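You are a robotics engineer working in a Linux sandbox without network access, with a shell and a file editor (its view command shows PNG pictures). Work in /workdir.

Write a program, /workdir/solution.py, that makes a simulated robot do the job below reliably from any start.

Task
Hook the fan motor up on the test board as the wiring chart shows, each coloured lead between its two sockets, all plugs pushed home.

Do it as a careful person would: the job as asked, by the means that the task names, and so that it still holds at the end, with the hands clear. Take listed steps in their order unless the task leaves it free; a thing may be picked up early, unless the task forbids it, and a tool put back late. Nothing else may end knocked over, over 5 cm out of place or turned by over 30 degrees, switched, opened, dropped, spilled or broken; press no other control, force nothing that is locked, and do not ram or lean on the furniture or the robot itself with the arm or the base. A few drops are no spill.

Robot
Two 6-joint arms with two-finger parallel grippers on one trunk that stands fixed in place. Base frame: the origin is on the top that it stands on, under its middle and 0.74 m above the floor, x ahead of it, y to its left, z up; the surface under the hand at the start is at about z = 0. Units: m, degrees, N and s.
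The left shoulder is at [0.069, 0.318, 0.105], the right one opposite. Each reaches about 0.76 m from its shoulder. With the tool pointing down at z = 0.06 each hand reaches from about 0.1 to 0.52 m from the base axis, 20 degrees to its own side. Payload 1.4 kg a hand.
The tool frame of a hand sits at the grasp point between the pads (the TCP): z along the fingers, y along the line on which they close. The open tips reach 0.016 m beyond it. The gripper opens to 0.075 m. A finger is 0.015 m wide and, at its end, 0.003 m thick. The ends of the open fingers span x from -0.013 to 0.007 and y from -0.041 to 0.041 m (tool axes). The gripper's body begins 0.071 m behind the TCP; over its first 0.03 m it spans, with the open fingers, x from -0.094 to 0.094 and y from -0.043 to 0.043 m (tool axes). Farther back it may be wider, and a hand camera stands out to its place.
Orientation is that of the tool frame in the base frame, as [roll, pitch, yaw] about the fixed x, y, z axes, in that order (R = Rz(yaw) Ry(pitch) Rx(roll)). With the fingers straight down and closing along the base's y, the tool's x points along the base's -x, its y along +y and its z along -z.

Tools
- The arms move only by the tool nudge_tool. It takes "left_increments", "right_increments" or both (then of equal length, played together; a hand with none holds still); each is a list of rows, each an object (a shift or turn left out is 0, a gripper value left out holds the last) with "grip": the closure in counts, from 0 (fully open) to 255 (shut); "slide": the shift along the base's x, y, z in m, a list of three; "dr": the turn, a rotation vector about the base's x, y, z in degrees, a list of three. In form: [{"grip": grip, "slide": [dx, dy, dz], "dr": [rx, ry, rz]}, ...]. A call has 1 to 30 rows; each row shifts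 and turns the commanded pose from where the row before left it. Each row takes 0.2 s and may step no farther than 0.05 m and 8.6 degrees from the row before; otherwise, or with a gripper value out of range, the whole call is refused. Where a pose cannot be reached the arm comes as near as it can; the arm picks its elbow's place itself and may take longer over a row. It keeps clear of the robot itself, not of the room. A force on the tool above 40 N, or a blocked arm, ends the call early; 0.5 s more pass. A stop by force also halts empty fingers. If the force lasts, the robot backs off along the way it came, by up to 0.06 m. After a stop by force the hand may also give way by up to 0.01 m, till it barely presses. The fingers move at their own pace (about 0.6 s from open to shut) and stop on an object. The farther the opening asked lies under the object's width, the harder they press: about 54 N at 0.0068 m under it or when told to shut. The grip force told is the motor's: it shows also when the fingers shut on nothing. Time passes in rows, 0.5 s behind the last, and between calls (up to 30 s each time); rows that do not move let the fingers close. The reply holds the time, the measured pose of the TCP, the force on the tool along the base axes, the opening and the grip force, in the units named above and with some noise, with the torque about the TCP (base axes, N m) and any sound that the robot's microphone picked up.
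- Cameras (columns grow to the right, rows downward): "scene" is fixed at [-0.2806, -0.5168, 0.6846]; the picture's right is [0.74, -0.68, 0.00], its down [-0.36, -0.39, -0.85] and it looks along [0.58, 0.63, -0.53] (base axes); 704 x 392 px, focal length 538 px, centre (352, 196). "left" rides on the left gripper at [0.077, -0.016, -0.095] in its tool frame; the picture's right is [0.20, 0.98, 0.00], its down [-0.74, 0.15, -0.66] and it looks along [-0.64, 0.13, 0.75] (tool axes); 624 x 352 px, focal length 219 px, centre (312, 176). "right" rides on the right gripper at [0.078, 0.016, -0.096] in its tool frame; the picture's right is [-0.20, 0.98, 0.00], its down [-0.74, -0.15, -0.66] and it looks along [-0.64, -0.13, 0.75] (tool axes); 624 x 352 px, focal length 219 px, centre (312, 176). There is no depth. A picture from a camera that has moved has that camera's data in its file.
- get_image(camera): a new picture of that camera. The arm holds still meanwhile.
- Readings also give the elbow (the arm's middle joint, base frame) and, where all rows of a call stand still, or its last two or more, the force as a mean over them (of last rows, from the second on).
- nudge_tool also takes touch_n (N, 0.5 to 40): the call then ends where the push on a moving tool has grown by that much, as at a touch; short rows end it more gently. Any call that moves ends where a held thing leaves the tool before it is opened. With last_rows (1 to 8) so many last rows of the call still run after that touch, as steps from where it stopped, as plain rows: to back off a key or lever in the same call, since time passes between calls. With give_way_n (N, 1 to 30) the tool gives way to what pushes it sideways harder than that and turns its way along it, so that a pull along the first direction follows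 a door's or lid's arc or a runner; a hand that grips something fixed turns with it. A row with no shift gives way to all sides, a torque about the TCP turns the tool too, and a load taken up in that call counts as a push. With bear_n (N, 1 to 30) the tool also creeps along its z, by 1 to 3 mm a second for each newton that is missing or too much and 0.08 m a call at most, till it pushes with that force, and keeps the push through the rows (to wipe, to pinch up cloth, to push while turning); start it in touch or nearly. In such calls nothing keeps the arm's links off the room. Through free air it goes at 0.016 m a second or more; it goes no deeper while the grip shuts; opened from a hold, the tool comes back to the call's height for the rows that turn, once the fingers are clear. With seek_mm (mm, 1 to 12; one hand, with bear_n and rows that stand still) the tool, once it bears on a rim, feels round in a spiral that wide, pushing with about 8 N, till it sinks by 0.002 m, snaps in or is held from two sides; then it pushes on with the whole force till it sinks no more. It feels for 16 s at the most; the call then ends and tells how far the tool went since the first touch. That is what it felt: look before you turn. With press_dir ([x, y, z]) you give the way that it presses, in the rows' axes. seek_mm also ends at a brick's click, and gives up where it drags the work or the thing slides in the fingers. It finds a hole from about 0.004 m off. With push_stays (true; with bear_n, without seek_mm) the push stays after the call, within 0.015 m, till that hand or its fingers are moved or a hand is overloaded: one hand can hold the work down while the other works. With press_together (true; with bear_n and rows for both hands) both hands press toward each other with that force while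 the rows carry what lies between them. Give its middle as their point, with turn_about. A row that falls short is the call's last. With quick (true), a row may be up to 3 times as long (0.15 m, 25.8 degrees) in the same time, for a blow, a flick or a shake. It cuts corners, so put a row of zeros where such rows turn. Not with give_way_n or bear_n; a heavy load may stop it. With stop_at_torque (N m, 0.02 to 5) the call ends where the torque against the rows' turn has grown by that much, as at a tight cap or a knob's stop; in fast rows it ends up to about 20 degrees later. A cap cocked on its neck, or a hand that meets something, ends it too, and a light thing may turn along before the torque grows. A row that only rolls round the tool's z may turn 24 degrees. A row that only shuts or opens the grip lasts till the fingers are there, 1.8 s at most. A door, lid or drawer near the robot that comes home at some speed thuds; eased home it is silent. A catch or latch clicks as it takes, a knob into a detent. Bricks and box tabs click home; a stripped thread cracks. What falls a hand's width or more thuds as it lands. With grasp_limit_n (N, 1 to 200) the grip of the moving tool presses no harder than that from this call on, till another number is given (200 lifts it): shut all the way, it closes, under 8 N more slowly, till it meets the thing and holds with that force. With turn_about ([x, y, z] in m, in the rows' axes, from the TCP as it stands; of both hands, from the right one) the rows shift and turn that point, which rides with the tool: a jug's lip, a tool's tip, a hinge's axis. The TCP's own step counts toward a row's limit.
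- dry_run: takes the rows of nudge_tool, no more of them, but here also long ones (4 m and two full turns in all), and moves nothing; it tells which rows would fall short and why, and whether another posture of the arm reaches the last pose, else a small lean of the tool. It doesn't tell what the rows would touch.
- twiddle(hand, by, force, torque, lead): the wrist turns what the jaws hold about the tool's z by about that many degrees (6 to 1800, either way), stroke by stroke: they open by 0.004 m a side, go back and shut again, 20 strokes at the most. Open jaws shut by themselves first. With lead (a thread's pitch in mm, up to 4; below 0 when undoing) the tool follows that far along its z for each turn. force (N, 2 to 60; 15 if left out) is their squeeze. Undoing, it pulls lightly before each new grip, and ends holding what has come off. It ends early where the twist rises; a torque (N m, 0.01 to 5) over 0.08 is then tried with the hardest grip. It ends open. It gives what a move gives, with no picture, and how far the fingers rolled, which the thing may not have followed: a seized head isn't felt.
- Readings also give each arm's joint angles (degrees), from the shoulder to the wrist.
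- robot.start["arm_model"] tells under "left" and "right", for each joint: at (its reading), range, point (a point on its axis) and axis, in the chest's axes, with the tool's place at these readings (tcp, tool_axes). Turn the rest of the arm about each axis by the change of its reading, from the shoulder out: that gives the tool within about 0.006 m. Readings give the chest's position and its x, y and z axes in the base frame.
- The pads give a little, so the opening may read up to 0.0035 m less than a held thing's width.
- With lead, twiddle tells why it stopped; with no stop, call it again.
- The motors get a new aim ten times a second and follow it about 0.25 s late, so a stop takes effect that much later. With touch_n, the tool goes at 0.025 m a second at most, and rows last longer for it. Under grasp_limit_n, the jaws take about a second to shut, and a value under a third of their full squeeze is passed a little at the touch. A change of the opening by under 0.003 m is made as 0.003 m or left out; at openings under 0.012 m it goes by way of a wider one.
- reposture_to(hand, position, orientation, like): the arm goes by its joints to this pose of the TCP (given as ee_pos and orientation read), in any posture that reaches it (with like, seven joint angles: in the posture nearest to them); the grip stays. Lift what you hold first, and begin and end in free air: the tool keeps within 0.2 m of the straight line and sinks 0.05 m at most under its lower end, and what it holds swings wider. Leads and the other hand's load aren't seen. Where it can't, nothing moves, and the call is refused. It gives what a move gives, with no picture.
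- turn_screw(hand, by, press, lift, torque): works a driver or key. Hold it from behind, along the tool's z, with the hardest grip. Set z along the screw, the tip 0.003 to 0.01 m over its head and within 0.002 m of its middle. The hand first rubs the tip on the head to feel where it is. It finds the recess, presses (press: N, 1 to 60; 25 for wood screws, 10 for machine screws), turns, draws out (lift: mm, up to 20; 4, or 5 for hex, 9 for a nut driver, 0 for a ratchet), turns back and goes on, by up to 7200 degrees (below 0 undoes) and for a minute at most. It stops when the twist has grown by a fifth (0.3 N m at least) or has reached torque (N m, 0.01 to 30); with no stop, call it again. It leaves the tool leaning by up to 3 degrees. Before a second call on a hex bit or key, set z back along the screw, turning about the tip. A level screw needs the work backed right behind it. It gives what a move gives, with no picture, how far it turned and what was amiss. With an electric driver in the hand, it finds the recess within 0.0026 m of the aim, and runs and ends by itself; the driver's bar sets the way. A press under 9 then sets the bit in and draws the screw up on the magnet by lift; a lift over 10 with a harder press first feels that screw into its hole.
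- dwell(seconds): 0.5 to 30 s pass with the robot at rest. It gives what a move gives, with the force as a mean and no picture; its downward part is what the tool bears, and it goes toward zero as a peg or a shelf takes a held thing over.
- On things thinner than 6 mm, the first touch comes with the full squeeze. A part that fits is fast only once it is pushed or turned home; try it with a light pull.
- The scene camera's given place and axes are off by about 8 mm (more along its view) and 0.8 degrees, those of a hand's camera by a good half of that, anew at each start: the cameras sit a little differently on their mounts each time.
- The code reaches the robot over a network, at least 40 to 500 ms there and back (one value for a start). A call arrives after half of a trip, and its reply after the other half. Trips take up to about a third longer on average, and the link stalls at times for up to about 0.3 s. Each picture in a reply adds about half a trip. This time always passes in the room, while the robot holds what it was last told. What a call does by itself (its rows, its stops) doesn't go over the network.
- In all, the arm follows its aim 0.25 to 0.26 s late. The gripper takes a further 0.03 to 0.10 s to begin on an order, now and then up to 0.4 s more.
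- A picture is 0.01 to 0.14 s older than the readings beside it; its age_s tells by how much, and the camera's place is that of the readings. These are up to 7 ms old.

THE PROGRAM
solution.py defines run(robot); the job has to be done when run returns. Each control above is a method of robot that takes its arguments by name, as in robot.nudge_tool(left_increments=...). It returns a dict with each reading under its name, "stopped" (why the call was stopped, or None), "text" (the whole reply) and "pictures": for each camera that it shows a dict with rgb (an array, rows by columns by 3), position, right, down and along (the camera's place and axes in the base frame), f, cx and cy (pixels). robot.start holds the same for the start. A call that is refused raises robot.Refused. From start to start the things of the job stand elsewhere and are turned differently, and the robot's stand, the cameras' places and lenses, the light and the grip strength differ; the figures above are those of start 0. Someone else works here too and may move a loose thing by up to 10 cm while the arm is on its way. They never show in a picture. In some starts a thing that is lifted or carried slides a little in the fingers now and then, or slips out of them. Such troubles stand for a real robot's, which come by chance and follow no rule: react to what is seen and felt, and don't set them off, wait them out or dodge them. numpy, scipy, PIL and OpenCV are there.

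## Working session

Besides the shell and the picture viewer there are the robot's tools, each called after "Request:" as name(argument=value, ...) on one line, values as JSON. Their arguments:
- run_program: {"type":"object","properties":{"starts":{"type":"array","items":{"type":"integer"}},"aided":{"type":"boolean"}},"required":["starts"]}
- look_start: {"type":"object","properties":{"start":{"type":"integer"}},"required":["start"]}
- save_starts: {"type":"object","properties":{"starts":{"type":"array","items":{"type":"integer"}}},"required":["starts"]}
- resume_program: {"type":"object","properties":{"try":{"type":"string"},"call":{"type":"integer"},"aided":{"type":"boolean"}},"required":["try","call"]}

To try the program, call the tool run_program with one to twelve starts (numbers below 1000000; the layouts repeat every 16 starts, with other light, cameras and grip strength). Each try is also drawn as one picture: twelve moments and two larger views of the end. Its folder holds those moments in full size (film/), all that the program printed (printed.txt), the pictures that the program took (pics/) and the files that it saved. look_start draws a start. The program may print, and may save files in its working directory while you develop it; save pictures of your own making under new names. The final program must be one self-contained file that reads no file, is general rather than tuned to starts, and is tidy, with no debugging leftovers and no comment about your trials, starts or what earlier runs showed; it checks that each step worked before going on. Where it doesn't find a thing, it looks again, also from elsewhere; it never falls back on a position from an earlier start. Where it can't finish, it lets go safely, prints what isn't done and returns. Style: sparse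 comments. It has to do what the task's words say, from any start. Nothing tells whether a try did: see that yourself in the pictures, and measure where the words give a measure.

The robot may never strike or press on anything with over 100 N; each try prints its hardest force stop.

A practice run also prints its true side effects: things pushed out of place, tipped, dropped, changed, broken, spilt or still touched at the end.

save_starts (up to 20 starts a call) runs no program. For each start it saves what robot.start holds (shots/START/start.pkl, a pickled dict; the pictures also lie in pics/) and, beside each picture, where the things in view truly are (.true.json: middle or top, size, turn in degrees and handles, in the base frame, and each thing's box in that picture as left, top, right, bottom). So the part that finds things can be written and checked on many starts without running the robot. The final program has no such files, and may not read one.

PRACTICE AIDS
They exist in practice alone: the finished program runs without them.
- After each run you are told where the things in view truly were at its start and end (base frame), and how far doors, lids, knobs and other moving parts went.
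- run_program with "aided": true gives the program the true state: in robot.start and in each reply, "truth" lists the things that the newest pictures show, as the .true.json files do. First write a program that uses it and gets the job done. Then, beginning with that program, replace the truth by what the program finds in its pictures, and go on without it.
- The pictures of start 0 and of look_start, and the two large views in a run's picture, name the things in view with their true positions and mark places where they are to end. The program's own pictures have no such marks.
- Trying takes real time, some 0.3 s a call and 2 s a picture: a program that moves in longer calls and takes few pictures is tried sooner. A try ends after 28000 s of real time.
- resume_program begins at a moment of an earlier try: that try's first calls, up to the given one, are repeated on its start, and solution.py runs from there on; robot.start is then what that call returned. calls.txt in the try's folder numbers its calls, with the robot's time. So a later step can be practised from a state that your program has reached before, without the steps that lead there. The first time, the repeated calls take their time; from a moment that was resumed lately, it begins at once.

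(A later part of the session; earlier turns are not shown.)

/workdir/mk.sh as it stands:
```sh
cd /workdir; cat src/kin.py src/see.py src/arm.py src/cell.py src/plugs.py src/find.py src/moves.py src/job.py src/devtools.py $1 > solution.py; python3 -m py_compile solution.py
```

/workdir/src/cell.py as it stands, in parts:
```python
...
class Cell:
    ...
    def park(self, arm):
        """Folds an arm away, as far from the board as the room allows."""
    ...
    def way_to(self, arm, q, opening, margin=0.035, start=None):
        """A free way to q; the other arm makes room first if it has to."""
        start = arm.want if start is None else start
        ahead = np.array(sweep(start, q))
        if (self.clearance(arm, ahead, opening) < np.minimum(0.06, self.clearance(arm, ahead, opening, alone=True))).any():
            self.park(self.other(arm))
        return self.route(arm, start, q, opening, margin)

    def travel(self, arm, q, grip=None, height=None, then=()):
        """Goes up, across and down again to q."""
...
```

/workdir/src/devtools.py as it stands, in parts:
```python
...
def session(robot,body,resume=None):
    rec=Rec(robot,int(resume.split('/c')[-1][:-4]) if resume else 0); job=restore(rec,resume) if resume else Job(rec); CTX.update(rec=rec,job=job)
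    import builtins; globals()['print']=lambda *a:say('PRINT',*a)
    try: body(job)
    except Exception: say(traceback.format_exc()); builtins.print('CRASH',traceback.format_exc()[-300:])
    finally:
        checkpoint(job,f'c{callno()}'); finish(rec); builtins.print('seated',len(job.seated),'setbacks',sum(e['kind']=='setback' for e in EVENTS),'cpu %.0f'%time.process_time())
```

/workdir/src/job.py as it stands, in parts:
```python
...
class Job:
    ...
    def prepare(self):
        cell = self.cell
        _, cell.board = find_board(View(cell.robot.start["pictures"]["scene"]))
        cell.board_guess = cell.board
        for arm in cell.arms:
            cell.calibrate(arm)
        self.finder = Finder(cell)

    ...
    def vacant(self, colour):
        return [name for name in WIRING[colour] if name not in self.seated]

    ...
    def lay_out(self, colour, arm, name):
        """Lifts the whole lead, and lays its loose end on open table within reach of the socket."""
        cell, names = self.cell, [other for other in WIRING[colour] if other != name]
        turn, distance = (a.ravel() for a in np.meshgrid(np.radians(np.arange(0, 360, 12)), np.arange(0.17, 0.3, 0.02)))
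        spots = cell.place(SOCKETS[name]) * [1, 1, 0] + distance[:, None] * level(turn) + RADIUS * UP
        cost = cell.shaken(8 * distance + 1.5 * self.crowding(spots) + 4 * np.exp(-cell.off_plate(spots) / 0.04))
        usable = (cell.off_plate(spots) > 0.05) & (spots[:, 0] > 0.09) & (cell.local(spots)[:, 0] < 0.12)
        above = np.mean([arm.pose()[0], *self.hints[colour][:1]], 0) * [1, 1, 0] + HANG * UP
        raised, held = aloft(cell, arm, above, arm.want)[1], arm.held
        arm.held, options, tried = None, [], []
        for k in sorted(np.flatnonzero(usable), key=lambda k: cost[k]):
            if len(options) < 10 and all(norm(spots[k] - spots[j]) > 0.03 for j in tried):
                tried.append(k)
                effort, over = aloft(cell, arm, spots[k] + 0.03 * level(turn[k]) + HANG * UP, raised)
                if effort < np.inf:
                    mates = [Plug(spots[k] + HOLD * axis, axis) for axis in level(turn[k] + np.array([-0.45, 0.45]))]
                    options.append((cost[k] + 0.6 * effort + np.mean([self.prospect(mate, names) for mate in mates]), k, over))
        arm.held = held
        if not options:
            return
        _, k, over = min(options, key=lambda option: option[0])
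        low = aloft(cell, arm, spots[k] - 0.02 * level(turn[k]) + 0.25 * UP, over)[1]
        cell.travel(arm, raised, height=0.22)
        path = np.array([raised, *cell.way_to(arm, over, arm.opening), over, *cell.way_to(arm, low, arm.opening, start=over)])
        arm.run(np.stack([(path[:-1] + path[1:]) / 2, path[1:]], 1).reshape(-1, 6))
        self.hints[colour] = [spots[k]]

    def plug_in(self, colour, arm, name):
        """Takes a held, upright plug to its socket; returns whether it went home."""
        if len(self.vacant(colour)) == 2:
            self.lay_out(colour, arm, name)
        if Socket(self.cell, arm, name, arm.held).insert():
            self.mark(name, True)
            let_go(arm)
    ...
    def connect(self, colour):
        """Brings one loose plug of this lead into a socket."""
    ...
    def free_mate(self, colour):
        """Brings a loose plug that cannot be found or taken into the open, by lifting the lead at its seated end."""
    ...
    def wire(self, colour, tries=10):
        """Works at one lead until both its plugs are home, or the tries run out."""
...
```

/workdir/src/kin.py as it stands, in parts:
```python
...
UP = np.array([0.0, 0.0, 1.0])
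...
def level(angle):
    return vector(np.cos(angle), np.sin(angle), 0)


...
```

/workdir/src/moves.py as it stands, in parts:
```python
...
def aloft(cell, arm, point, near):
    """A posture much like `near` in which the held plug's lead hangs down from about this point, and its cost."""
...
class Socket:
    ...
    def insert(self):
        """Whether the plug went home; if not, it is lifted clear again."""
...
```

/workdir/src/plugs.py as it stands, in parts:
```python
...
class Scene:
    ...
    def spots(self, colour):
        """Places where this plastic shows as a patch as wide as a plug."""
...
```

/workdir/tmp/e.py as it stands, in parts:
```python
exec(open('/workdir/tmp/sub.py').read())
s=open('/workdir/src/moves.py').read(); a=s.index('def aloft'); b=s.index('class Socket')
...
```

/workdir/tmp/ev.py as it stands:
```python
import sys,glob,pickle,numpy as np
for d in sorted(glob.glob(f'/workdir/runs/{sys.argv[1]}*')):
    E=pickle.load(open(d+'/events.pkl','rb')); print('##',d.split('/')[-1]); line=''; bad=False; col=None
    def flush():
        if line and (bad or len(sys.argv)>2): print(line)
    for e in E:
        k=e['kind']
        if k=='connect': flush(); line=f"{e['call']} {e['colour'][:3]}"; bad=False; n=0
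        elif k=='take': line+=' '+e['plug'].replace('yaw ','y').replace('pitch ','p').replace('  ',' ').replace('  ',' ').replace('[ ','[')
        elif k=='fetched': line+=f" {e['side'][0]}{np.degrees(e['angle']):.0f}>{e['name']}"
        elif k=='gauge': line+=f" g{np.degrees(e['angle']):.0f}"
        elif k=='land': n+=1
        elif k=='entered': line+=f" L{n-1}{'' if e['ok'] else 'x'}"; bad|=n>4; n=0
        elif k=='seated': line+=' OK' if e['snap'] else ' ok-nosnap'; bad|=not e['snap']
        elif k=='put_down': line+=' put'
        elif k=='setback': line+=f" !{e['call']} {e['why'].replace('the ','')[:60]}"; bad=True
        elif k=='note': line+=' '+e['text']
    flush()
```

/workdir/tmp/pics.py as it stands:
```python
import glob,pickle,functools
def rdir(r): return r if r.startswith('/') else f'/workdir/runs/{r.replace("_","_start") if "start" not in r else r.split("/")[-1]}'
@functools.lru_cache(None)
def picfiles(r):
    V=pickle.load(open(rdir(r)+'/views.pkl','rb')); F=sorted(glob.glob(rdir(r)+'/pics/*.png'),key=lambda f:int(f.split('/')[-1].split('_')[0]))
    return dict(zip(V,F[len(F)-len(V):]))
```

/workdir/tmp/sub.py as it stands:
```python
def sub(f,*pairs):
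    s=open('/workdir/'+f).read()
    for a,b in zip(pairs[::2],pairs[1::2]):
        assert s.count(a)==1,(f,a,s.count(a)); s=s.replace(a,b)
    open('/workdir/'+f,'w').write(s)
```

```bash
cd /workdir && cat > tmp/e1.py <<'EOF'
import sys; sys.path.insert(0,'/workdir/tmp')
from sub import sub
sub('src/job.py','''        _, k, over = min(options, key=lambda option: option[0])
        low = aloft(cell, arm, spots[k] - 0.02 * level(turn[k]) + 0.25 * UP, over)[1]
        cell.travel(arm, raised, height=0.22)
        path = np.array([raised, *cell.way_to(arm, over, arm.opening), over, *cell.way_to(arm, low, arm.opening, start=over)])
        arm.run(np.stack([(path[:-1] + path[1:]) / 2, path[1:]], 1).reshape(-1, 6))
        self.hints[colour] = [spots[k]]
''','''        cell.travel(arm, raised, height=0.22)
        for _, k, over in sorted(options, key=lambda option: option[0])[:3]:
            low = aloft(cell, arm, spots[k] - 0.02 * level(turn[k]) + 0.25 * UP, over)[1]
            try:
                path = np.array([raised, *cell.way_to(arm, over, arm.opening), *cell.way_to(arm, low, arm.opening, start=over)])
            except Setback:
                continue
            arm.run(np.stack([(path[:-1] + path[1:]) / 2, path[1:]], 1).reshape(-1, 6))
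            self.hints[colour] = [spots[k]]
            return
''')
EOF
python3 tmp/e1.py; cat tmp/sub.py; cat > exp/j3.py <<'EOF'
def run(robot):
    def body(job):
        job.prepare()
        job.wire('red',5)
        job.cell.doubt=0
        try:
            job.connect('yellow')
            if len(job.vacant('yellow'))==1: job.free_mate('yellow')
        except Setback as e: print(e)
        job.wire('yellow',5)
        for arm in job.cell.arms: job.cell.park(arm)
    session(robot,body)
EOF
sh mk.sh exp/j3.py; cat src/plugs.py | head -180
```

```text
def sub(f,*pairs):
    s=open('/workdir/'+f).read()
    for a,b in zip(pairs[::2],pairs[1::2]):
        assert s.count(a)==1,(f,a,s.count(a)); s=s.replace(a,b)
    open('/workdir/'+f,'w').write(s)


# Mean and spread of lightness, log red/green and log green/blue, measured against the table top.
PLASTICS = {"blue": [[-0.43, -0.58, -0.86], [0.35, 0.12, 0.14]], "brown": [[-0.71, 0.27, 0.1], [0.3, 0.045, 0.08]],
            "white": [[0.3, -0.14, -0.24], [0.3, 0.035, 0.06]], "yellow": [[-0.22, 0.03, 1.1], [0.35, 0.06, 0.25]],
            "red": [[-0.67, 0.98, -0.15], [0.35, 0.2, 0.09]], "black": [[-1.15, -0.12, -0.23], [0.3, 0.04, 0.08]],
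            "purple": [[-0.38, 0.29, -0.98], [0.35, 0.08, 0.17]]}
SURFACES = np.array([[[0, 0, 0], [0.35, 0.035, 0.07]], [[-0.66, 0.07, 0.01], [0.45, 0.04, 0.09]],
                     [[0.29, -0.11, -0.16], [0.3, 0.03, 0.05]], [[0.14, -0.15, -0.26], [0.3, 0.03, 0.05]],
                     [[0.11, -0.04, 0.28], [0.35, 0.03, 0.08]], [[0.04, -0.28, -0.34], [0.35, 0.04, 0.06]]])
CONTRAST = {"black": 0.8, "brown": 0.9}  # shadows blur the outline of dark plugs
RADIUS, PIN, HOLD = 0.0065, 0.017, 0.033
RANGE = 0.35
# Points of a plug's outline: distance from the tip, from the axis, outward normal along and across, and weight.
OUTLINE = np.array([[s, side * t, ns, side * nt, w] for side in (-1, 1) for s, t, ns, nt, w in
                    [(s, RADIUS, 0, 1, 1) for s in (0.02, 0.025, 0.03, 0.035, 0.041)]
                    + [(PIN, 0.0039, -1, 0, 1), (PIN, 0.005, -0.9, 0.3, 1), (0.047, 0.0053, 0.3, 0.95, 1),
                       (0.052, 0.0038, 0.3, 0.95, 1), (0.06, 0.002, 0, 1, 0.7), (0.067, 0.002, 0, 1, 0.5)]])


class Plug:
    """A plug's place: the tip of its pin, and the way that it points."""

    def __init__(self, tip, axis, score=0.0):
        self.tip, self.axis, self.score = tip, axis, score

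    def at(self, distance):
        return self.tip - distance * self.axis

    def near(self, other, gap=0.012):
        return norm(self.at(HOLD) - other.at(HOLD)) < gap


def climb(score, start, spread, rng, rounds=8):
    """Cross-entropy search for the best score near `start`."""
    mean, cov = np.array(start, float), np.diag(np.square(spread))
    for _ in range(rounds):
        x = rng.multivariate_normal(mean, cov, 160, method="cholesky")
        elite = x[np.argsort(-score(x))[:20]]
        mean, cov = elite.mean(0), 0.25 * cov + 0.9 * np.cov(elite.T)
    return mean, float(score(mean[None])[0])


class Scene:
    """A hand camera's picture, sorted by colour with the help of what is known to stand in it."""

    def __init__(self, cell, arm, view):
        self.cell, self.view, self.odds, self.shares = cell, view, {}, {}
        h, w = view.rgb.shape[:2]
        rays = view.ray(np.stack(np.meshgrid(np.arange(2, w, 4), np.arange(2, h, 4)), -1))
        boxes = np.r_[[[-0.03 - cell.board[0], -0.6, -1, 0.43, 0.6, 0]], cell.boxes].reshape(-1, 2, 3)
        t = (boxes - cell.local(view.position)) / (rays @ rot([0, 0, cell.board[2]]) + 1e-9)[..., None, None, :]
        near = t.min(-2).max(-1)
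        near = np.where((near > 0) & (near < t.max(-2).min(-1)), near, 9.0)
        self.depth, surface = near.min(-1), np.where(near.min(-1) < 9, near.argmin(-1), len(boxes))
        self.hidden = cv2.resize((surface >= len(SURFACES)).astype(np.uint8), (w, h), interpolation=cv2.INTER_NEAREST)
        self.hide_robot(arm)
        tone = view.log @ np.array([[1 / 3, 1, 0], [1 / 3, -1, 1], [1 / 3, 0, -1]], np.float32)
        known = self.hidden[2::4, 2::4] == 0
        light = tone[2::4, 2::4][known] - SURFACES[surface[known], 0]
        self.tone = tone - (np.median(light, 0) if len(light) > 50 else 0).astype(np.float32)

    def hide_robot(self, arm):
        view, w = self.view, self.view.opening / 2
        finger = np.array([[x, w + y, z] for y0, y1, z, xs in ((-0.0005, 0.0035, 0.016, (0.007, -0.007)),
                                                               (-0.0005, 0.032, -0.066, (0.008, -0.094)))
                           for x in xs for y in (y0, y1)] + [[0.008, w + 0.029, -0.048]])
        palm = np.array([[x, y, z] for x in (-0.094, 0.008) for y in (-0.05, 0.05) for z in (-0.066, -0.09)])
        p, R = view.tool
        for part in (finger, finger * [1, -1, 1], palm):
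            cv2.fillConvexPoly(self.hidden, cv2.convexHull(view.project(p + part @ R.T).astype(np.int32)), 1)
        other = self.cell.other(arm)
        centres, radii = self.cell.spheres(other, other.q, other.opening)
        feet = [a.chain.base + [0, y, 0] for a in self.cell.arms for y in (-0.065, 0, 0.065)] + [np.zeros(3)]
        self.hide(np.r_[centres, feet], np.r_[radii + 0.015, [0.05] * 7])

    def hide(self, centres, radii):
        ball = unit(np.random.default_rng(0).normal(size=(40, 3)))
        for centre, radius in zip(centres, radii):
            if (centre - self.view.position) @ self.view.axes[:, 2] > radius + 0.01:
                outline = cv2.convexHull(self.view.project(centre + radius * ball).astype(np.int32))
                cv2.fillConvexPoly(self.hidden, outline, 1)

    def share(self, colour):
        """For each pixel, how much of it shows this plastic."""
        if not self.odds:
            kinds = {**PLASTICS, **{k: SURFACES[k] for k in (0, 1, 4, 5)}}
            tone = blur(self.tone, 0.6)
            odds = {k: (1 + np.square((tone - mean) / spread).sum(-1) / 5) ** -4 / spread.prod()
                    for k, (mean, spread) in zip(kinds, np.array(list(kinds.values()), np.float32))}
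            total = sum(odds.values())
            self.odds = {k: odds[k] / total for k in PLASTICS}
        if colour not in self.shares:
            rgb = self.view.rgb.astype(np.float32)
            sure = cv2.morphologyEx((self.odds[colour] > 0.5).astype(np.float32), cv2.MORPH_OPEN, np.ones((3, 3)))
            own, ground = (blur(rgb * mask[..., None], 4) / (blur(mask, 4)[..., None] + 1e-4)
                           for mask in (sure, 1 - cv2.dilate(sure, np.ones((5, 5)))))
            mix = ((rgb - ground) * (own - ground)).sum(-1) / (np.square(own - ground).sum(-1) + 200)
            stray = np.square(rgb - ground - mix[..., None] * (own - ground)).sum(-1) / (np.square(rgb).sum(-1) + 3000)
            mix = np.clip(2 * mix - 0.5, 0, 1) * np.minimum(100 * blur(sure, 4), 1) * np.exp(-stray / 0.006)
            self.shares[colour] = blur(np.maximum(mix, self.odds[colour]), 0.7)
        return self.shares[colour]

    def masked(self, colour):
        image = np.where(self.hidden, np.float32(np.nan), self.share(colour))
        image[[0, -1]] = image[:, [0, -1]] = np.nan
        return image

    def match(self, image, tip, axis, width=1.0):
        """How well the picture shows plugs at these places, from 0 to 1."""
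        ray = tip - 0.03 * axis - self.view.position
        side = unit(np.cross(axis, ray))
        back = np.cross(side, unit(ray))
        s, t, ns, nt, weight = OUTLINE.T
        bulge = abs((unit(ray) * axis).sum(-1, keepdims=True)) * np.sqrt(RADIUS ** 2 - t ** 2) * (ns < 0)
        edge = tip[:, None] - s[:, None] * axis[:, None] + t[:, None] * side[:, None] - bulge[..., None] * back[:, None]
        width = width * np.maximum(1.3 * norm(ray) / self.view.f, 0.0014)[:, None, None]
        step = width * (ns[:, None] * back[:, None] + nt[:, None] * side[:, None])
        inner, outer = self.view.sample(image, edge - step), self.view.sample(image, edge + step)
        return np.nan_to_num(inner - outer) @ weight / weight.sum()

    def covers(self, points):
        """Whether the picture would show a plug there."""
        ray = points - self.view.position
        free = 1 - cv2.dilate(self.hidden, np.ones((15, 15), np.uint8))
        return (self.view.shows(points, 12) & (norm(ray) < RANGE - 0.03) & (-unit(ray)[:, 2] > 0.4)
                & (self.view.sample(free, points[None])[0] > 0))

    def spots(self, colour):
        """Places where this plastic shows as a patch as wide as a plug."""
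        solid = ((self.share(colour) > 0.4) & (self.hidden == 0)).astype(np.uint8)
        depth = cv2.resize(self.depth, solid.shape[::-1], interpolation=cv2.INTER_NEAREST)
        pixels = blur(cv2.distanceTransform(solid, cv2.DIST_L2, 5), 1.0)
        width, found = pixels * depth / self.view.f, []
        peaks = (pixels == cv2.dilate(pixels, np.ones((9, 9)))) & (pixels > 2) & (width > 0.0035) & (width < 0.016)
        for v, u in sorted(np.argwhere(peaks), key=lambda at: abs(width[tuple(at)] - RADIUS)):
            ray = self.view.ray([u + 0.5, v + 0.5])
            spot = self.view.position + ray * (depth[v, u] - RADIUS / max(-ray[2], 0.3))
            if -unit(ray)[2] > 0.35 and norm(spot - self.view.position) < RANGE and all(norm(spot - other) > 0.02 for other in found):
                found.append(spot)
        return found[:8]


def fit_plug(scenes, colour, spot):
    """The plug that best explains the pictures near this place; one that rests on something is preferred."""
    cell, images = scenes[0].cell, [scene.masked(colour) for scene in scenes]

    def shape(x):
        axis = np.cos(x[:, 4:]) * level(x[:, 3]) + np.sin(x[:, 4:]) * UP
        return x[:, :3] + 0.03 * axis, axis

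    def score(x, width=1.0):
        tip, axis = shape(x)
        gap = (cell.room(tip[:, None] - [[0], [PIN], [0.043]] * axis[:, None]) - [0.002, RADIUS, RADIUS]).min(1)
        return (np.mean([scene.match(image, tip, axis, width=width) for scene, image in zip(scenes, images)], 0)
                - 0.03 * np.log1p((gap / 0.0015) ** 2) - 0.03 * np.log1p((x[:, 4] / 0.07) ** 2))

    yaw, along, across = (a.ravel() for a in np.meshgrid(np.arange(24) * math.pi / 12, np.arange(-3, 4), [-1, 0, 1]))
    seeds = np.c_[spot + 0.004 * along[:, None] * level(yaw) + 0.003 * across[:, None] * level(yaw + 1.57), yaw, 0 * yaw]
    rough = score(seeds, 1.8)
    seeds = seeds[[rough.argmax(), np.argmax(rough - (np.cos(yaw - yaw[rough.argmax()]) > -0.5))]]
    x, best = max((climb(score, seed, [0.003, 0.003, 0.002, 0.15, 0.08], cell.rng) for seed in seeds), key=lambda r: r[1])
    return Plug(*(part[0] for part in shape(x[None])), best / CONTRAST.get(colour, 1))


def find_plugs(scene, colour):
    found = []
    for plug in sorted((fit_plug([scene], colour, spot) for spot in scene.spots(colour)), key=lambda plug: -plug.score):
        if plug.score > 0.35 and not any(plug.near(other) for other in found):
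            found.append(plug)
    return found
```

View /workdir/start0/pics/000_scene.png

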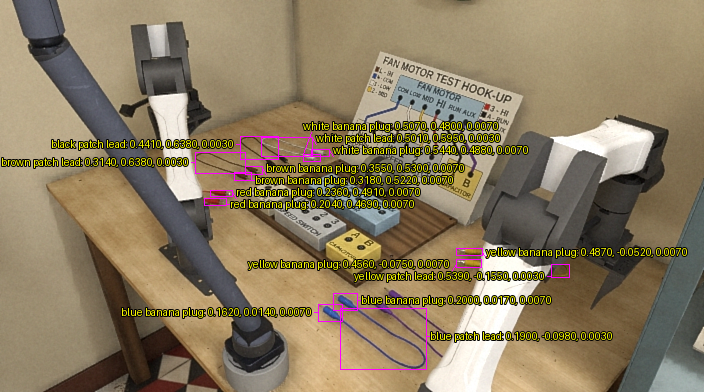

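Request:
run_program(starts=[0,3,4,8,1,10], aided=true)

```text
start 0: the program ran to its end; ended at 358 s after 161 calls; force stops 0; side effects: none; picture: runs/024_start0/film.png
truly, at the start (base frame, m): brown patch lead middle [0.314, 0.638, 0.003]; brown banana plug middle [0.318, 0.522, 0.007], turned 7.0 degrees; brown banana plug middle [0.355, 0.53, 0.007], turned -161.0 degrees; blue patch lead middle [0.19, -0.098, 0.003]; blue banana plug middle [0.162, 0.014, 0.007], turned -172.0 degrees; blue banana plug middle [0.2, 0.017, 0.007], turned 3.0 degrees; white patch lead middle [0.501, 0.595, 0.003]; white banana plug middle [0.507, 0.48, 0.007], turned 8.0 degrees; white banana plug middle [0.544, 0.488, 0.007], turned -160.0 degrees; yellow patch lead middle [0.539, -0.155, 0.003]; yellow banana plug middle [0.456, -0.075, 0.007], turned -143.0 degrees; yellow banana plug middle [0.487, -0.052, 0.007], turned 35.0 degrees; red patch lead middle [0.154, 0.573, 0.003]; red banana plug middle [0.204, 0.469, 0.007], turned 35.0 degrees; red banana plug middle [0.236, 0.491, 0.007], turned -144.0 degrees; black patch lead middle [0.441, 0.638, 0.003]
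truly, at the end (base frame, m): brown patch lead middle [0.314, 0.638, 0.003]; brown banana plug middle [0.318, 0.522, 0.007], turned 7.0 degrees; brown banana plug middle [0.355, 0.53, 0.007], turned -161.0 degrees; blue patch lead middle [0.19, -0.098, 0.003]; blue banana plug middle [0.162, 0.014, 0.007], turned -172.0 degrees; blue banana plug middle [0.2, 0.017, 0.007], turned 4.0 degrees; white patch lead middle [0.501, 0.595, 0.003]; white banana plug middle [0.507, 0.48, 0.007], turned 8.0 degrees; white banana plug middle [0.544, 0.488, 0.007], turned -160.0 degrees; yellow patch lead middle [0.384, 0.256, 0.081]; yellow banana plug middle [0.297, 0.208, 0.057], turned 15.0 degrees; yellow banana plug middle [0.415, 0.238, 0.057], turned -19.0 degrees; red patch lead middle [0.368, 0.214, 0.076]; red banana plug middle [0.297, 0.172, 0.057], turned -4.0 degrees; red banana plug middle [0.415, 0.202, 0.057], turned -88.0 degrees; black patch lead middle [0.441, 0.638, 0.003]
seated 4 setbacks 0 cpu 19

start 3: the program ran to its end; ended at 343 s after 171 calls; force stops 0; side effects: none; picture: runs/024_start3/film.png
truly, at the start (base frame, m): brown patch lead middle [0.347, 0.178, 0.003]; brown banana plug middle [0.324, 0.065, 0.007], turned -7.0 degrees; brown banana plug middle [0.362, 0.064, 0.007], turned -174.0 degrees; blue patch lead middle [0.189, -0.56, 0.003]; blue banana plug middle [0.182, -0.445, 0.007], turned -179.0 degrees; blue banana plug middle [0.22, -0.449, 0.007], turned -8.0 degrees; white patch lead middle [0.517, 0.215, 0.004]; white banana plug middle [0.531, 0.1, 0.006], turned -172.0 degrees; white banana plug middle [0.564, 0.111, 0.007], turned -164.0 degrees; yellow patch lead middle [0.439, -0.578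, 0.003]; yellow banana plug middle [0.432, -0.463, 0.007], turned 175.0 degrees; yellow banana plug middle [0.47, -0.467, 0.007], turned -7.0 degrees; red patch lead middle [0.239, 0.14, 0.003]; red banana plug middle [0.178, 0.042, 0.007], turned -23.0 degrees; red banana plug middle [0.213, 0.027, 0.007], turned 159.0 degrees; black patch lead middle [0.463, 0.204, 0.004]
truly, at the end (base frame, m): brown patch lead middle [0.347, 0.178, 0.003]; brown banana plug middle [0.324, 0.065, 0.007], turned -7.0 degrees; brown banana plug middle [0.362, 0.064, 0.007], turned -174.0 degrees; blue patch lead middle [0.189, -0.56, 0.003]; blue banana plug middle [0.182, -0.445, 0.007], turned -179.0 degrees; blue banana plug middle [0.22, -0.449, 0.007], turned -8.0 degrees; white patch lead middle [0.517, 0.215, 0.004]; white banana plug middle [0.531, 0.1, 0.006], turned -172.0 degrees; white banana plug middle [0.564, 0.111, 0.007], turned -164.0 degrees; yellow patch lead middle [0.392, -0.224, 0.103]; yellow banana plug middle [0.297, -0.192, 0.057], turned -118.0 degrees; yellow banana plug middle [0.415, -0.162, 0.057], turned 109.0 degrees; red patch lead middle [0.396, -0.26, 0.109]; red banana plug middle [0.297, -0.228, 0.057], turned 14.0 degrees; red banana plug middle [0.415, -0.198, 0.057], turned 166.0 degrees; black patch lead middle [0.463, 0.204, 0.004]
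seated 4 setbacks 0 cpu 16

start 4: the program ran to its end; ended at 554 s after 243 calls; force stops 0; side effects: none; picture: runs/024_start4/film.png
truly, at the start (base frame, m): brown patch lead middle [0.347, 0.301, 0.003]; brown banana plug middle [0.32, 0.189, 0.007], turned -9.0 degrees; brown banana plug middle [0.358, 0.186, 0.007], turned -177.0 degrees; blue patch lead middle [0.29, -0.457, 0.003]; white patch lead middle [0.558, 0.3, 0.003]; white banana plug middle [0.55, 0.184, 0.007], turned 1.0 degrees; white banana plug middle [0.588, 0.188, 0.007], turned -167.0 degrees; yellow patch lead middle [0.509, -0.432, 0.003]; yellow banana plug middle [0.458, -0.328, 0.007], turned -163.0 degrees; yellow banana plug middle [0.495, -0.317, 0.007], turned 15.0 degrees; red patch lead middle [0.229, 0.257, 0.003]; red banana plug middle [0.168, 0.159, 0.007], turned -23.0 degrees; red banana plug middle [0.203, 0.145, 0.007], turned 158.0 degrees; black patch lead middle [0.447, 0.326, 0.003]; black banana plug middle [0.398, 0.221, 0.007], turned -20.0 degrees; black banana plug middle [0.435, 0.211, 0.007], turned 172.0 degrees
truly, at the end (base frame, m): brown patch lead middle [0.348, 0.301, 0.003]; brown banana plug middle [0.337, 0.189, 0.007], turned 7.0 degrees; brown banana plug middle [0.358, 0.186, 0.007], turned 176.0 degrees; blue patch lead middle [0.29, -0.457, 0.003]; blue banana plug middle [0.253, -0.348, 0.007], turned -167.0 degrees; blue banana plug middle [0.291, -0.341, 0.007], turned 7.0 degrees; white patch lead middle [0.558, 0.3, 0.003]; white banana plug middle [0.55, 0.184, 0.007], turned 1.0 degrees; white banana plug middle [0.588, 0.188, 0.007], turned -167.0 degrees; yellow patch lead middle [0.355, -0.099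, 0.077]; yellow banana plug middle [0.297, -0.092, 0.057], turned -87.0 degrees; yellow banana plug middle [0.415, -0.062, 0.057], turned -99.0 degrees; red patch lead middle [0.385, -0.064, 0.074]; red banana plug middle [0.415, -0.098, 0.057], turned -156.0 degrees; red banana plug middle [0.297, -0.128, 0.057], turned -76.0 degrees; black patch lead middle [0.447, 0.326, 0.003]
seated 4 setbacks 2 cpu 29

start 8: the program ran to its end; ended at 503 s after 228 calls; force stops 0; side effects: none; picture: runs/024_start8/film.png
truly, at the start (base frame, m): brown patch lead middle [0.34, 0.397, 0.003]; brown banana plug middle [0.315, 0.284, 0.007], turned -8.0 degrees; brown banana plug middle [0.352, 0.282, 0.007], turned -176.0 degrees; blue patch lead middle [0.184, -0.321, 0.003]; blue banana plug middle [0.174, -0.206, 0.007], turned -178.0 degrees; blue banana plug middle [0.212, -0.209, 0.007], turned -6.0 degrees; white patch lead middle [0.502, 0.38, 0.003]; white banana plug middle [0.495, 0.265, 0.007], turned 1.0 degrees; white banana plug middle [0.533, 0.268, 0.007], turned -166.0 degrees; yellow patch lead middle [0.467, -0.339, 0.003]; yellow banana plug middle [0.509, -0.231, 0.007], turned 153.0 degrees; yellow banana plug middle [0.542, -0.25, 0.007], turned -32.0 degrees; red patch lead middle [0.192, 0.284, 0.003]; red banana plug middle [0.151, 0.176, 0.007], turned -12.0 degrees; red banana plug middle [0.188, 0.168, 0.007], turned 170.0 degrees; black patch lead middle [0.428, 0.429, 0.003]
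truly, at the end (base frame, m): brown patch lead middle [0.34, 0.397, 0.003]; brown banana plug middle [0.315, 0.284, 0.007], turned -3.0 degrees; brown banana plug middle [0.352, 0.282, 0.007], turned -3.0 degrees; blue patch lead middle [0.184, -0.321, 0.003]; blue banana plug middle [0.174, -0.206, 0.007], turned -178.0 degrees; blue banana plug middle [0.212, -0.209, 0.007], turned -6.0 degrees; white patch lead middle [0.502, 0.38, 0.003]; white banana plug middle [0.495, 0.265, 0.007], turned 1.0 degrees; white banana plug middle [0.533, 0.268, 0.007], turned -166.0 degrees; yellow patch lead middle [0.343, 0.019, 0.077]; yellow banana plug middle [0.415, 0.038, 0.057], turned -15.0 degrees; red patch lead middle [0.379, 0.035, 0.08]; red banana plug middle [0.415, 0.002, 0.057], turned -152.0 degrees; black patch lead middle [0.428, 0.429, 0.003]; black banana plug middle [0.401, 0.316, 0.007], turned -9.0 degrees; black banana plug middle [0.439, 0.314, 0.007], turned -176.0 degrees
seated 4 setbacks 3 cpu 25

start 1: the program ran to its end; ended at 509 s after 212 calls; force stops 0; side effects: none; picture: runs/024_start1/film.png
truly, at the start (base frame, m): brown patch lead middle [0.301, 0.533, 0.003]; brown banana plug middle [0.27, 0.421, 0.007], turned -11.0 degrees; brown banana plug middle [0.307, 0.417, 0.007], turned -179.0 degrees; blue patch lead middle [0.227, -0.202, 0.003]; blue banana plug middle [0.193, -0.092, 0.007], turned -166.0 degrees; blue banana plug middle [0.23, -0.087, 0.007], turned 6.0 degrees; white patch lead middle [0.502, 0.548, 0.003]; white banana plug middle [0.477, 0.435, 0.007], turned -8.0 degrees; white banana plug middle [0.515, 0.433, 0.007], turned -175.0 degrees; yellow patch lead middle [0.469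, -0.184, 0.003]; yellow banana plug middle [0.383, -0.107, 0.007], turned -140.0 degrees; yellow banana plug middle [0.413, -0.083, 0.007], turned 38.0 degrees; red patch lead middle [0.151, 0.521, 0.003]; red banana plug middle [0.187, 0.411, 0.007], turned 27.0 degrees; red banana plug middle [0.22, 0.428, 0.007], turned -151.0 degrees; black patch lead middle [0.4, 0.535, 0.003]
truly, at the end (base frame, m): brown patch lead middle [0.301, 0.533, 0.003]; brown banana plug middle [0.27, 0.421, 0.007], turned -11.0 degrees; brown banana plug middle [0.307, 0.417, 0.007], turned -6.0 degrees; blue patch lead middle [0.224, -0.203, 0.003]; blue banana plug middle [0.193, -0.092, 0.007], turned 4.0 degrees; blue banana plug middle [0.231, -0.087, 0.007], turned 5.0 degrees; white patch lead middle [0.502, 0.548, 0.003]; white banana plug middle [0.477, 0.435, 0.007], turned -8.0 degrees; white banana plug middle [0.515, 0.433, 0.007], turned -175.0 degrees; yellow patch lead middle [0.34, 0.125, 0.082]; yellow banana plug middle [0.247, 0.158, 0.057], turned 134.0 degrees; yellow banana plug middle [0.365, 0.188, 0.057], turned 164.0 degrees; red patch lead middle [0.329, 0.182, 0.077]; red banana plug middle [0.247, 0.122, 0.057], turned 8.0 degrees; red banana plug middle [0.365, 0.152, 0.057], turned 32.0 degrees; black patch lead middle [0.4, 0.535, 0.003]
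seated 4 setbacks 2 cpu 28

start 10: the program ran to its end; ended at 387 s after 168 calls; force stops 0; side effects: none; picture: runs/024_start10/film.png
truly, at the start (base frame, m): brown patch lead middle [0.33, 0.421, 0.003]; brown banana plug middle [0.322, 0.305, 0.007], turned 1.0 degrees; brown banana plug middle [0.36, 0.309, 0.007], turned -167.0 degrees; blue patch lead middle [0.19, -0.288, 0.003]; blue banana plug middle [0.156, -0.177, 0.007], turned -166.0 degrees; blue banana plug middle [0.193, -0.172, 0.007], turned 6.0 degrees; white patch lead middle [0.55, 0.424, 0.003]; white banana plug middle [0.49, 0.325, 0.007], turned -26.0 degrees; white banana plug middle [0.526, 0.311, 0.007], turned 166.0 degrees; yellow patch lead middle [0.463, -0.335, 0.003]; yellow banana plug middle [0.409, -0.232, 0.007], turned -161.0 degrees; yellow banana plug middle [0.445, -0.22, 0.007], turned 17.0 degrees; red patch lead middle [0.182, 0.359, 0.003]; red banana plug middle [0.172, 0.244, 0.007], turned 4.0 degrees; red banana plug middle [0.21, 0.247, 0.007], turned -174.0 degrees; black patch lead middle [0.403, 0.439, 0.003]
truly, at the end (base frame, m): brown patch lead middle [0.33, 0.421, 0.003]; brown banana plug middle [0.322, 0.305, 0.007], turned -174.0 degrees; brown banana plug middle [0.36, 0.309, 0.007], turned -174.0 degrees; blue patch lead middle [0.19, -0.288, 0.003]; blue banana plug middle [0.156, -0.177, 0.007], turned -166.0 degrees; blue banana plug middle [0.193, -0.172, 0.007], turned 6.0 degrees; white patch lead middle [0.55, 0.424, 0.003]; white banana plug middle [0.49, 0.325, 0.007], turned -26.0 degrees; white banana plug middle [0.526, 0.311, 0.007], turned 166.0 degrees; yellow patch lead middle [0.384,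 0.031, 0.081]; yellow banana plug middle [0.297, 0.008, 0.057], turned -89.0 degrees; yellow banana plug middle [0.415, 0.038, 0.059], turned -61.0 degrees; red patch lead middle [0.397, -0.051, 0.082]; red banana plug middle [0.415, 0.002, 0.057], turned 7.0 degrees; red banana plug middle [0.297, -0.028, 0.057], turned -33.0 degrees; black patch lead middle [0.403, 0.439, 0.003]
seated 4 setbacks 0 cpu 17
```

```bash
cd /workdir && python3 tmp/ev.py 024 all
```

```text
## 024_start0
34 red [-97 246 7] y-55 p0 s0.91 l57>3 g17 lay[-124  163] L1 OK
64 red [-67 219 7] y143 p-1 s0.90 l87>HI g30 L1 OK
90 yel [162 -304 7] y127 p-0 s0.91 r-81>None put
100 yel [-99 -78 7] y123 p1 s0.85 l87>2 g21 lay[-138 -117] L1 OK
132 yel [-145 -123 7] y-157 p0 s0.91 l81>MID g28 L2 OK
## 024_start1
34 red [-30 257 7] y-63 p0 s0.93 l57>3 g15 !53 left arm stopped: out of reach put
58 red [133 -341 6] y31 p-1 s0.94 r-51>3 g7 lay[-115 -253] !75 socket 3 is out of reach put
79 red [-126 -205 7] y114 p0 s0.93 l75>3 g30 lay[-115 -253] L1 OK
108 red [-80 -254 7] y149 p-0 s0.93 l81>HI g30 L1 OK
136 yel [168 -263 7] y129 p-0 s0.91 r-69>None put
150 yel [128 -256 7] y65 p-1 s0.90 l87>2 g23 lay[-31 270] L2 OK
182 yel [72 211 17] y83 p-3 s0.79 l81>MID g25 L1 OK
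## 024_start10
36 red [-89 227 7] y-86 p-0 s0.92 l57>3 g24 lay[-156   14] L1 OK
65 red [-136 -43 7] y-177 p-0 s0.96 r75>HI g23 L1 OK
90 yel [113 -264 8] y108 p-2 s0.67 r57>2 g23 lay[-155  -89] L1 OK FREE pull lay[-155  -89] L1 OK
136 yel [-160 -71 7] y-152 p-0 s0.93 l75>MID g30 L2 OK
## 024_start3
35 red [-116 222 6] y-113 p0 s0.89 r81>3 g23 lay[-172   67] L2 OK
71 red [-142 142 6] y147 p0 s0.87 r75>HI g24 L1 OK
96 yel [134 -294 7] y83 p-0 s0.84 r69>2 g20 lay[-156   49] L1 OK FREE pull lay[-156   49] L1 OK
143 yel [-130 72 7] y165 p1 s0.86 r81>MID g30 L1 OK
## 024_start4
35 red [-92 223 6] y-114 p-1 s0.92 l-63>None put
57 red [-104 -75 6] y-112 p1 s0.89 r81>3 g30 lay[ -25 -343] L1 OK
89 red [50 -315 6] y-99 p0 s0.92 !99 fingers did not shut on a plug
99 red [53 -319 6] y-100 p0 s0.89 r57>HI g28 L1 OK
125 yel [164 -261 7] y105 p1 s0.85 r69>2 g23 lay[-166  -57] L1 OK FREE pull lay[-167   14] L1 OK
173 yel !186 no loose yellow plug in sight FREE pull lay[-170  -21] L1 OK
209 yel [-61 48 7] y90 p-1 s0.90 r-57>MID g17 L2 OK
## 024_start8
34 red [-107 150 6] y-102 p0 s0.87 l57>3 g26 lay[-138   45] L1 OK
67 red [-63 64 7] y99 p1 s0.91 !76 fingers did not shut on a plug
76 red [-63 65 6] y96 p1 s0.89 !86 fingers did not shut on a plug
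86 red [-63 63 6] y93 p1 s0.85 !96 fingers did not shut on a plug FREE pull lay[  27 -303] L1 OK
120 red [61 -269 6] y-78 p1 s0.90 r81>HI g19 L2 OK
149 yel [210 -262 8] y61 p-2 s0.79 r51>2 g17 lay[-114  108] L1 OK FREE pull lay[-138   81] L1 OK
201 yel [-127 150 7] y120 p0 s0.89 l75>MID g26 L1 OK
```

View /workdir/runs/024_start8/film.png

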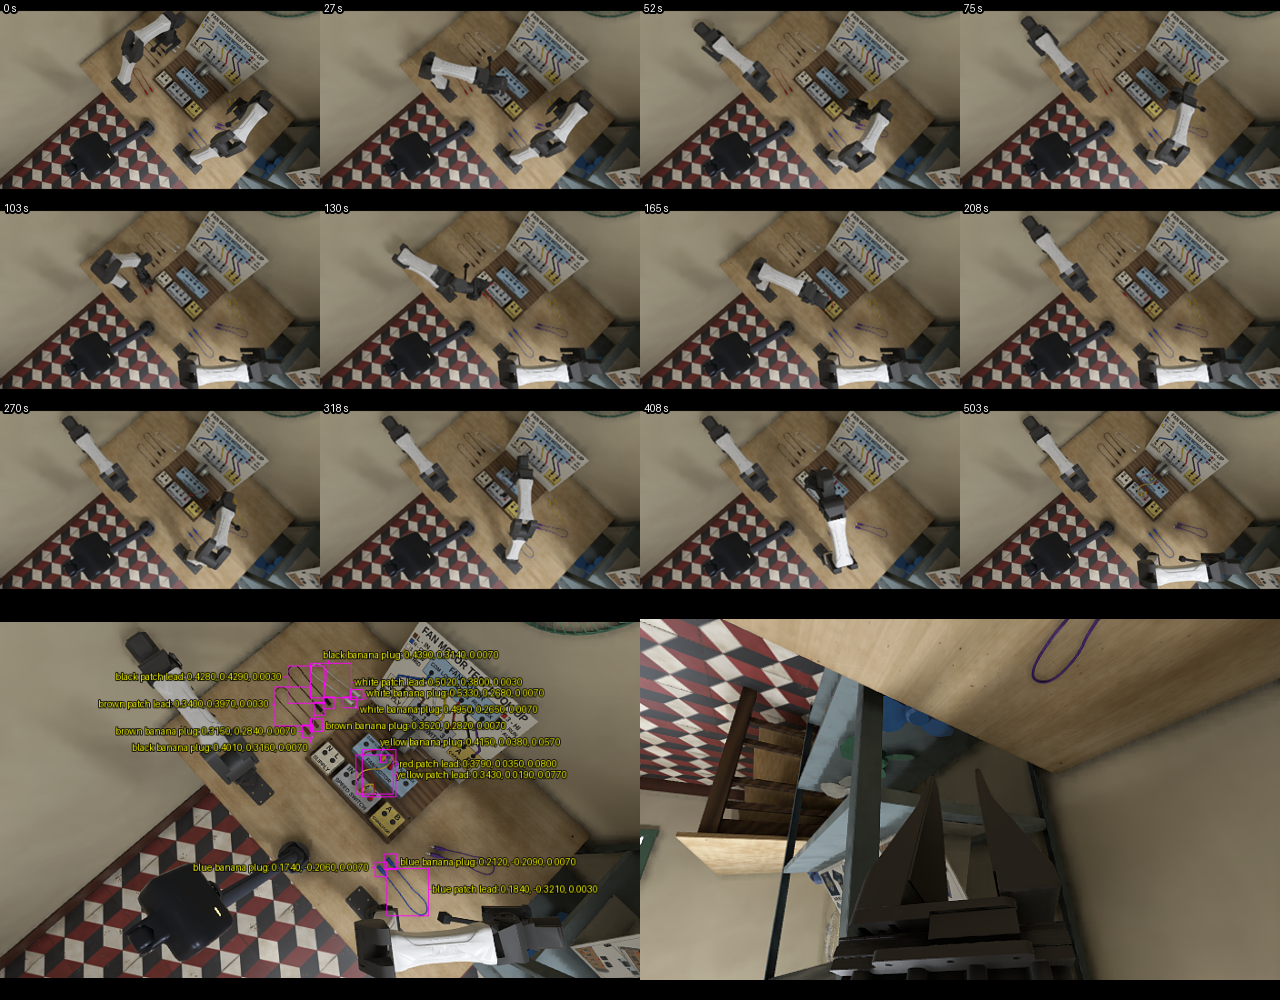

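```bash
cd /workdir && grep -n -E '^#(4[3-9]|5[0-4]) |SETBACK' runs/024_start1/say.txt | cut -c1-330; echo; grep -E '^#(7[0-6]) ' runs/024_start8/say.txt | cut -c1-200;  grep -E 'plan' runs/024_start8/say.txt | head -8 | cut -c1-200; echo; grep -E '^#(9[4-9]) ' runs/024_start4/say.txt | cut -c1-200; cat sh.py
```

```text
49:#43 90.5 l fetch/take n6 p[-33 260  33] e[-0.5 -1.   0.2] r[-0.1  0.   0.1] F[-0.5 -0.4  2.8] op 0.035 
50:#44 91.8 l fetch/take n3 p[-32 261  18] e[0.3 0.7 3.5] r[-0.3  0.1  0.1] F[-2.5 -0.6  6.3] op 0.035 
51:#45 93.5 l take/shut n0 p[-33 260  18] e[-0.7 -0.7  3.3] r[-0.5  0.1  0.1] F[-0.8  1.7  3.8] op 0.0122 
53:#46 97.2 l pivot/travel n15 p[-20 205  62] e[ 1.6 -0.3  0.5] r[-0.3 -0.2  0. ] F[-0.8  0.9  2.8] op 0.012 
54:#47 98.7 l connect/pivot n0 p[-21 205  61] e[ 0.9 -0.4 -1.1] r[-0.5  0.3  0. ] F[0.2 1.  1.8] op 0.0126 
55:#48 101.6 l connect/pivot n11 p[-20 176  66] e[5.1 9.  2.1] r[ 2.6 -1.   0.4] F[ 0.1  2.5 -1.2] op 0.0126 
56:#49 102.9 l connect/pivot n0 p[-20 176  66] e[5.2 9.  2.1] r[ 2.6 -0.9  0.5] F[ 0.4  2.5 -1. ] op 0.0117 
57:#50 105.4 l connect/pivot n9 p[-19 168  81] e[ 3.4 11.7  2.1] r[ 3.5 -0.9  0.5] F[1.3 4.3 0.8] op 0.0117 
59:#51 106.6 l connect/pivot n2 p[-21 179  80] e[0.9 1.5 0.9] r[ 0.3  0.5 -0.2] F[-0.7 -1.7 -0.4] op 0.0117 
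60:#52 111.6 l lay_out/travel n10 p[ 51 209 365] e[-2.   1.5  3.3] r[-0.3 -0.4  0.1] F[-0.7  3.1 -4.1] op 0.0117 
61:#53 117.1 l plug_in/lay_out n40 p[ 143 -382  410] e[0. 0. 0.] r[ 0.  0. -0.] F[-4.8 10.  -8. ] op 0.0117 ['left hand out of reach, approached as far as the arm can: row 24 (row 24: the arm would meet the other arm; short by 0.01 m and 1.0 degrees)']
62:SETBACK lay_out the left arm stopped: out of reach
93:SETBACK connect socket 3 is out of reach

#70 look l search/look
#71 155.9 l fetch/travel n11 p[-68  67  68] e[0.1 0.1 1.2] r[-0.1  0.2  0.1] F[0.4 0.6 2.3] op 0.0747 
#72 look l fetch/look
#73 158.9 l fetch/take n6 p[-67  65  34] e[-0.1  0.8  1. ] r[0.2 0.3 0. ] F[ 0.6 -0.2  3.3] op 0.0276 
#74 160.2 l fetch/take n3 p[-67  66  20] e[-0.2  1.1  5.6] r[ 0.1 -0.2 -0.2] F[-1.2 -0.9  6.2] op 0.0276 
#75 161.9 l take/shut n0 p[-68  65  24] e[-0.7  0.3  9.8] r[ 0.1 -1.5 -0.7] F[-3.7  0.5  8.2] op 0.0 
#76 163.2 l take/shut n0 p[-68  65  20] e[-1.3  0.8  5.1] r[-0.  -1.4 -0.7] F[-2.7 -0.2  5.7] op 0.027 
   plan [-145  157    7] yaw -102 pitch 1 s0.96 -> left cost 2.32 phi -51 open 0.035 to 3
   plan [-107  150    6] yaw -102 pitch 1 s0.92 -> left cost 0.50 phi 57 open 0.035 to 3
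   plan [-107  150    6] yaw -102 pitch 0 s0.87 -> left cost 0.43 phi 57 open 0.035 to 3
   plan [-64  66   7] yaw 99 pitch -0 s0.92 -> left cost 3.01 phi 87 open 0.027 to HI
   plan [-63  64   7] yaw 99 pitch 1 s0.91 -> left cost 3.14 phi 87 open 0.027 to HI
   plan [-62  64   7] yaw 96 pitch 2 s0.80 -> left cost 3.31 phi 87 open 0.027 to HI
   plan [-63  65   6] yaw 96 pitch 1 s0.89 -> left cost 3.23 phi 87 open 0.027 to HI
   plan [-62  65   7] yaw 93 pitch 0 s0.90 -> left cost 3.31 phi 81 open 0.027 to HI

#94 232.9 r fetch/travel n16 p[  50 -310   65] e[-0.9  1.5 -2. ] r[ 0.1 -0.1 -0.3] F[-0.1 -0.3  1.7] op 0.0751 
#95 look r fetch/look
#96 235.5 r fetch/take n6 p[  50 -311   33] e[-0.8  0.5  0.6] r[-0.2 -0.1 -0. ] F[0.3 0.1 2. ] op 0.0351 
#97 236.7 r fetch/take n3 p[  48 -312   22] e[-2.6 -0.8  7.4] r[-0.9  0.4 -0.1] F[-2.   0.9  7. ] op 0.0348 
#98 238.3 r take/shut n0 p[  49 -318   29] e[-1.7 -6.3 14.2] r[-3.6  0.5  0.6] F[-1.4 -0.5  6.2] op 0.0 
#99 239.6 r take/shut n0 p[  52 -315   24] e[ 1.2 -3.8  9.6] r[-2.4 -0.3  0.3] F[-0.4 -0.5  4.2] op 0.0351 
# usage: sh.py run cols scale [crop x0,y0,x1,y1|-] calls... (run/call allowed) -> tmp/a.png
import sys, glob, cv2, numpy as np
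exec(open('/workdir/tmp/pics.py').read())
a=sys.argv[1:]; run,cols,sc,crop=a[0],int(a[1]),float(a[2]),a[3]; ims=[]
for k in a[4:]:
    r,k=k.split('/') if '/' in k else (run,k)
    f=picfiles(r)[int(k)]; im=cv2.resize(cv2.imread(f),(624,352))
    if crop!='-':
        x0,y0,x1,y1=map(int,crop.split(','))
        if 'right' in f: x0,x1=624-x1,624-x0
        im=im[y0:y1,x0:x1]
    im=(255*(im/255)**0.8).astype(np.uint8)
    im=cv2.resize(im,None,fx=sc,fy=sc,interpolation=cv2.INTER_CUBIC if sc>1 else cv2.INTER_AREA).copy()
    cv2.putText(im,f'{r}/{k}',(4,14),0,0.45,(0,255,0),1); ims.append(im)
while len(ims)%cols: ims.append(ims[0]*0)
cv2.imwrite('/workdir/tmp/a.png',np.vstack([np.hstack(ims[i:i+cols]) for i in range(0,len(ims),cols)]))
```

```bash
cd /workdir && python3 sh.py 024_8 2 1 - 72 024_4/95 && grep -n "other arm" -r runs/024*/say.txt | wc -l; python3 - <<'EOF'
import pickle
L=pickle.load(open('/workdir/runs/024_start1/log.pkl','rb'))
print(L[53][2]['text'])
EOF
```

```text
1
time_s: 117.1
left_ee_pos: [0.3902, -0.2041, 0.4171]
left_orientation: [-93.3, 7.8, -116.2]
left_ft_force: [-4.8, 10.0, -8.0]
left_moment: [-0.04, 0.01, -0.01]
left_opening: 0.0117
left_grip_force: 57.1
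left_joint angles: [63.0, 25.4, 0.0, 56.4, 12.3, 127.2, 84.6]
left_elbow: [0.12, 0.1809, 0.343]
left hand out of reach, approached as far as the arm can: row 24 (row 24: the arm would meet the other arm; short by 0.01 m and 1.0 degrees)
right_ee_pos: [0.3107, -0.3004, 0.2064]
right_orientation: [-179.7, 31.6, 178.6]
right_ft_force: [2.6, 0.8, 3.4]
right_moment: [-0.05, 0.09, 0.0]
right_opening: 0.075
right_grip_force: 0.0
right_joint angles: [0.4, -21.2, 0.0, 105.7, 64.0, 91.2, 1.5]
right_elbow: [-0.0158, -0.301, 0.3508]
left joints allow a turn about the tool's z of: [50.0, -30.0]
chest position: [0.0, -0.0001, 0.105]
chest axes: [[1.0, 0.0, 0.0], [0.0, 1.0, 0.0], [0.0, 0.0, 1.0]]
```

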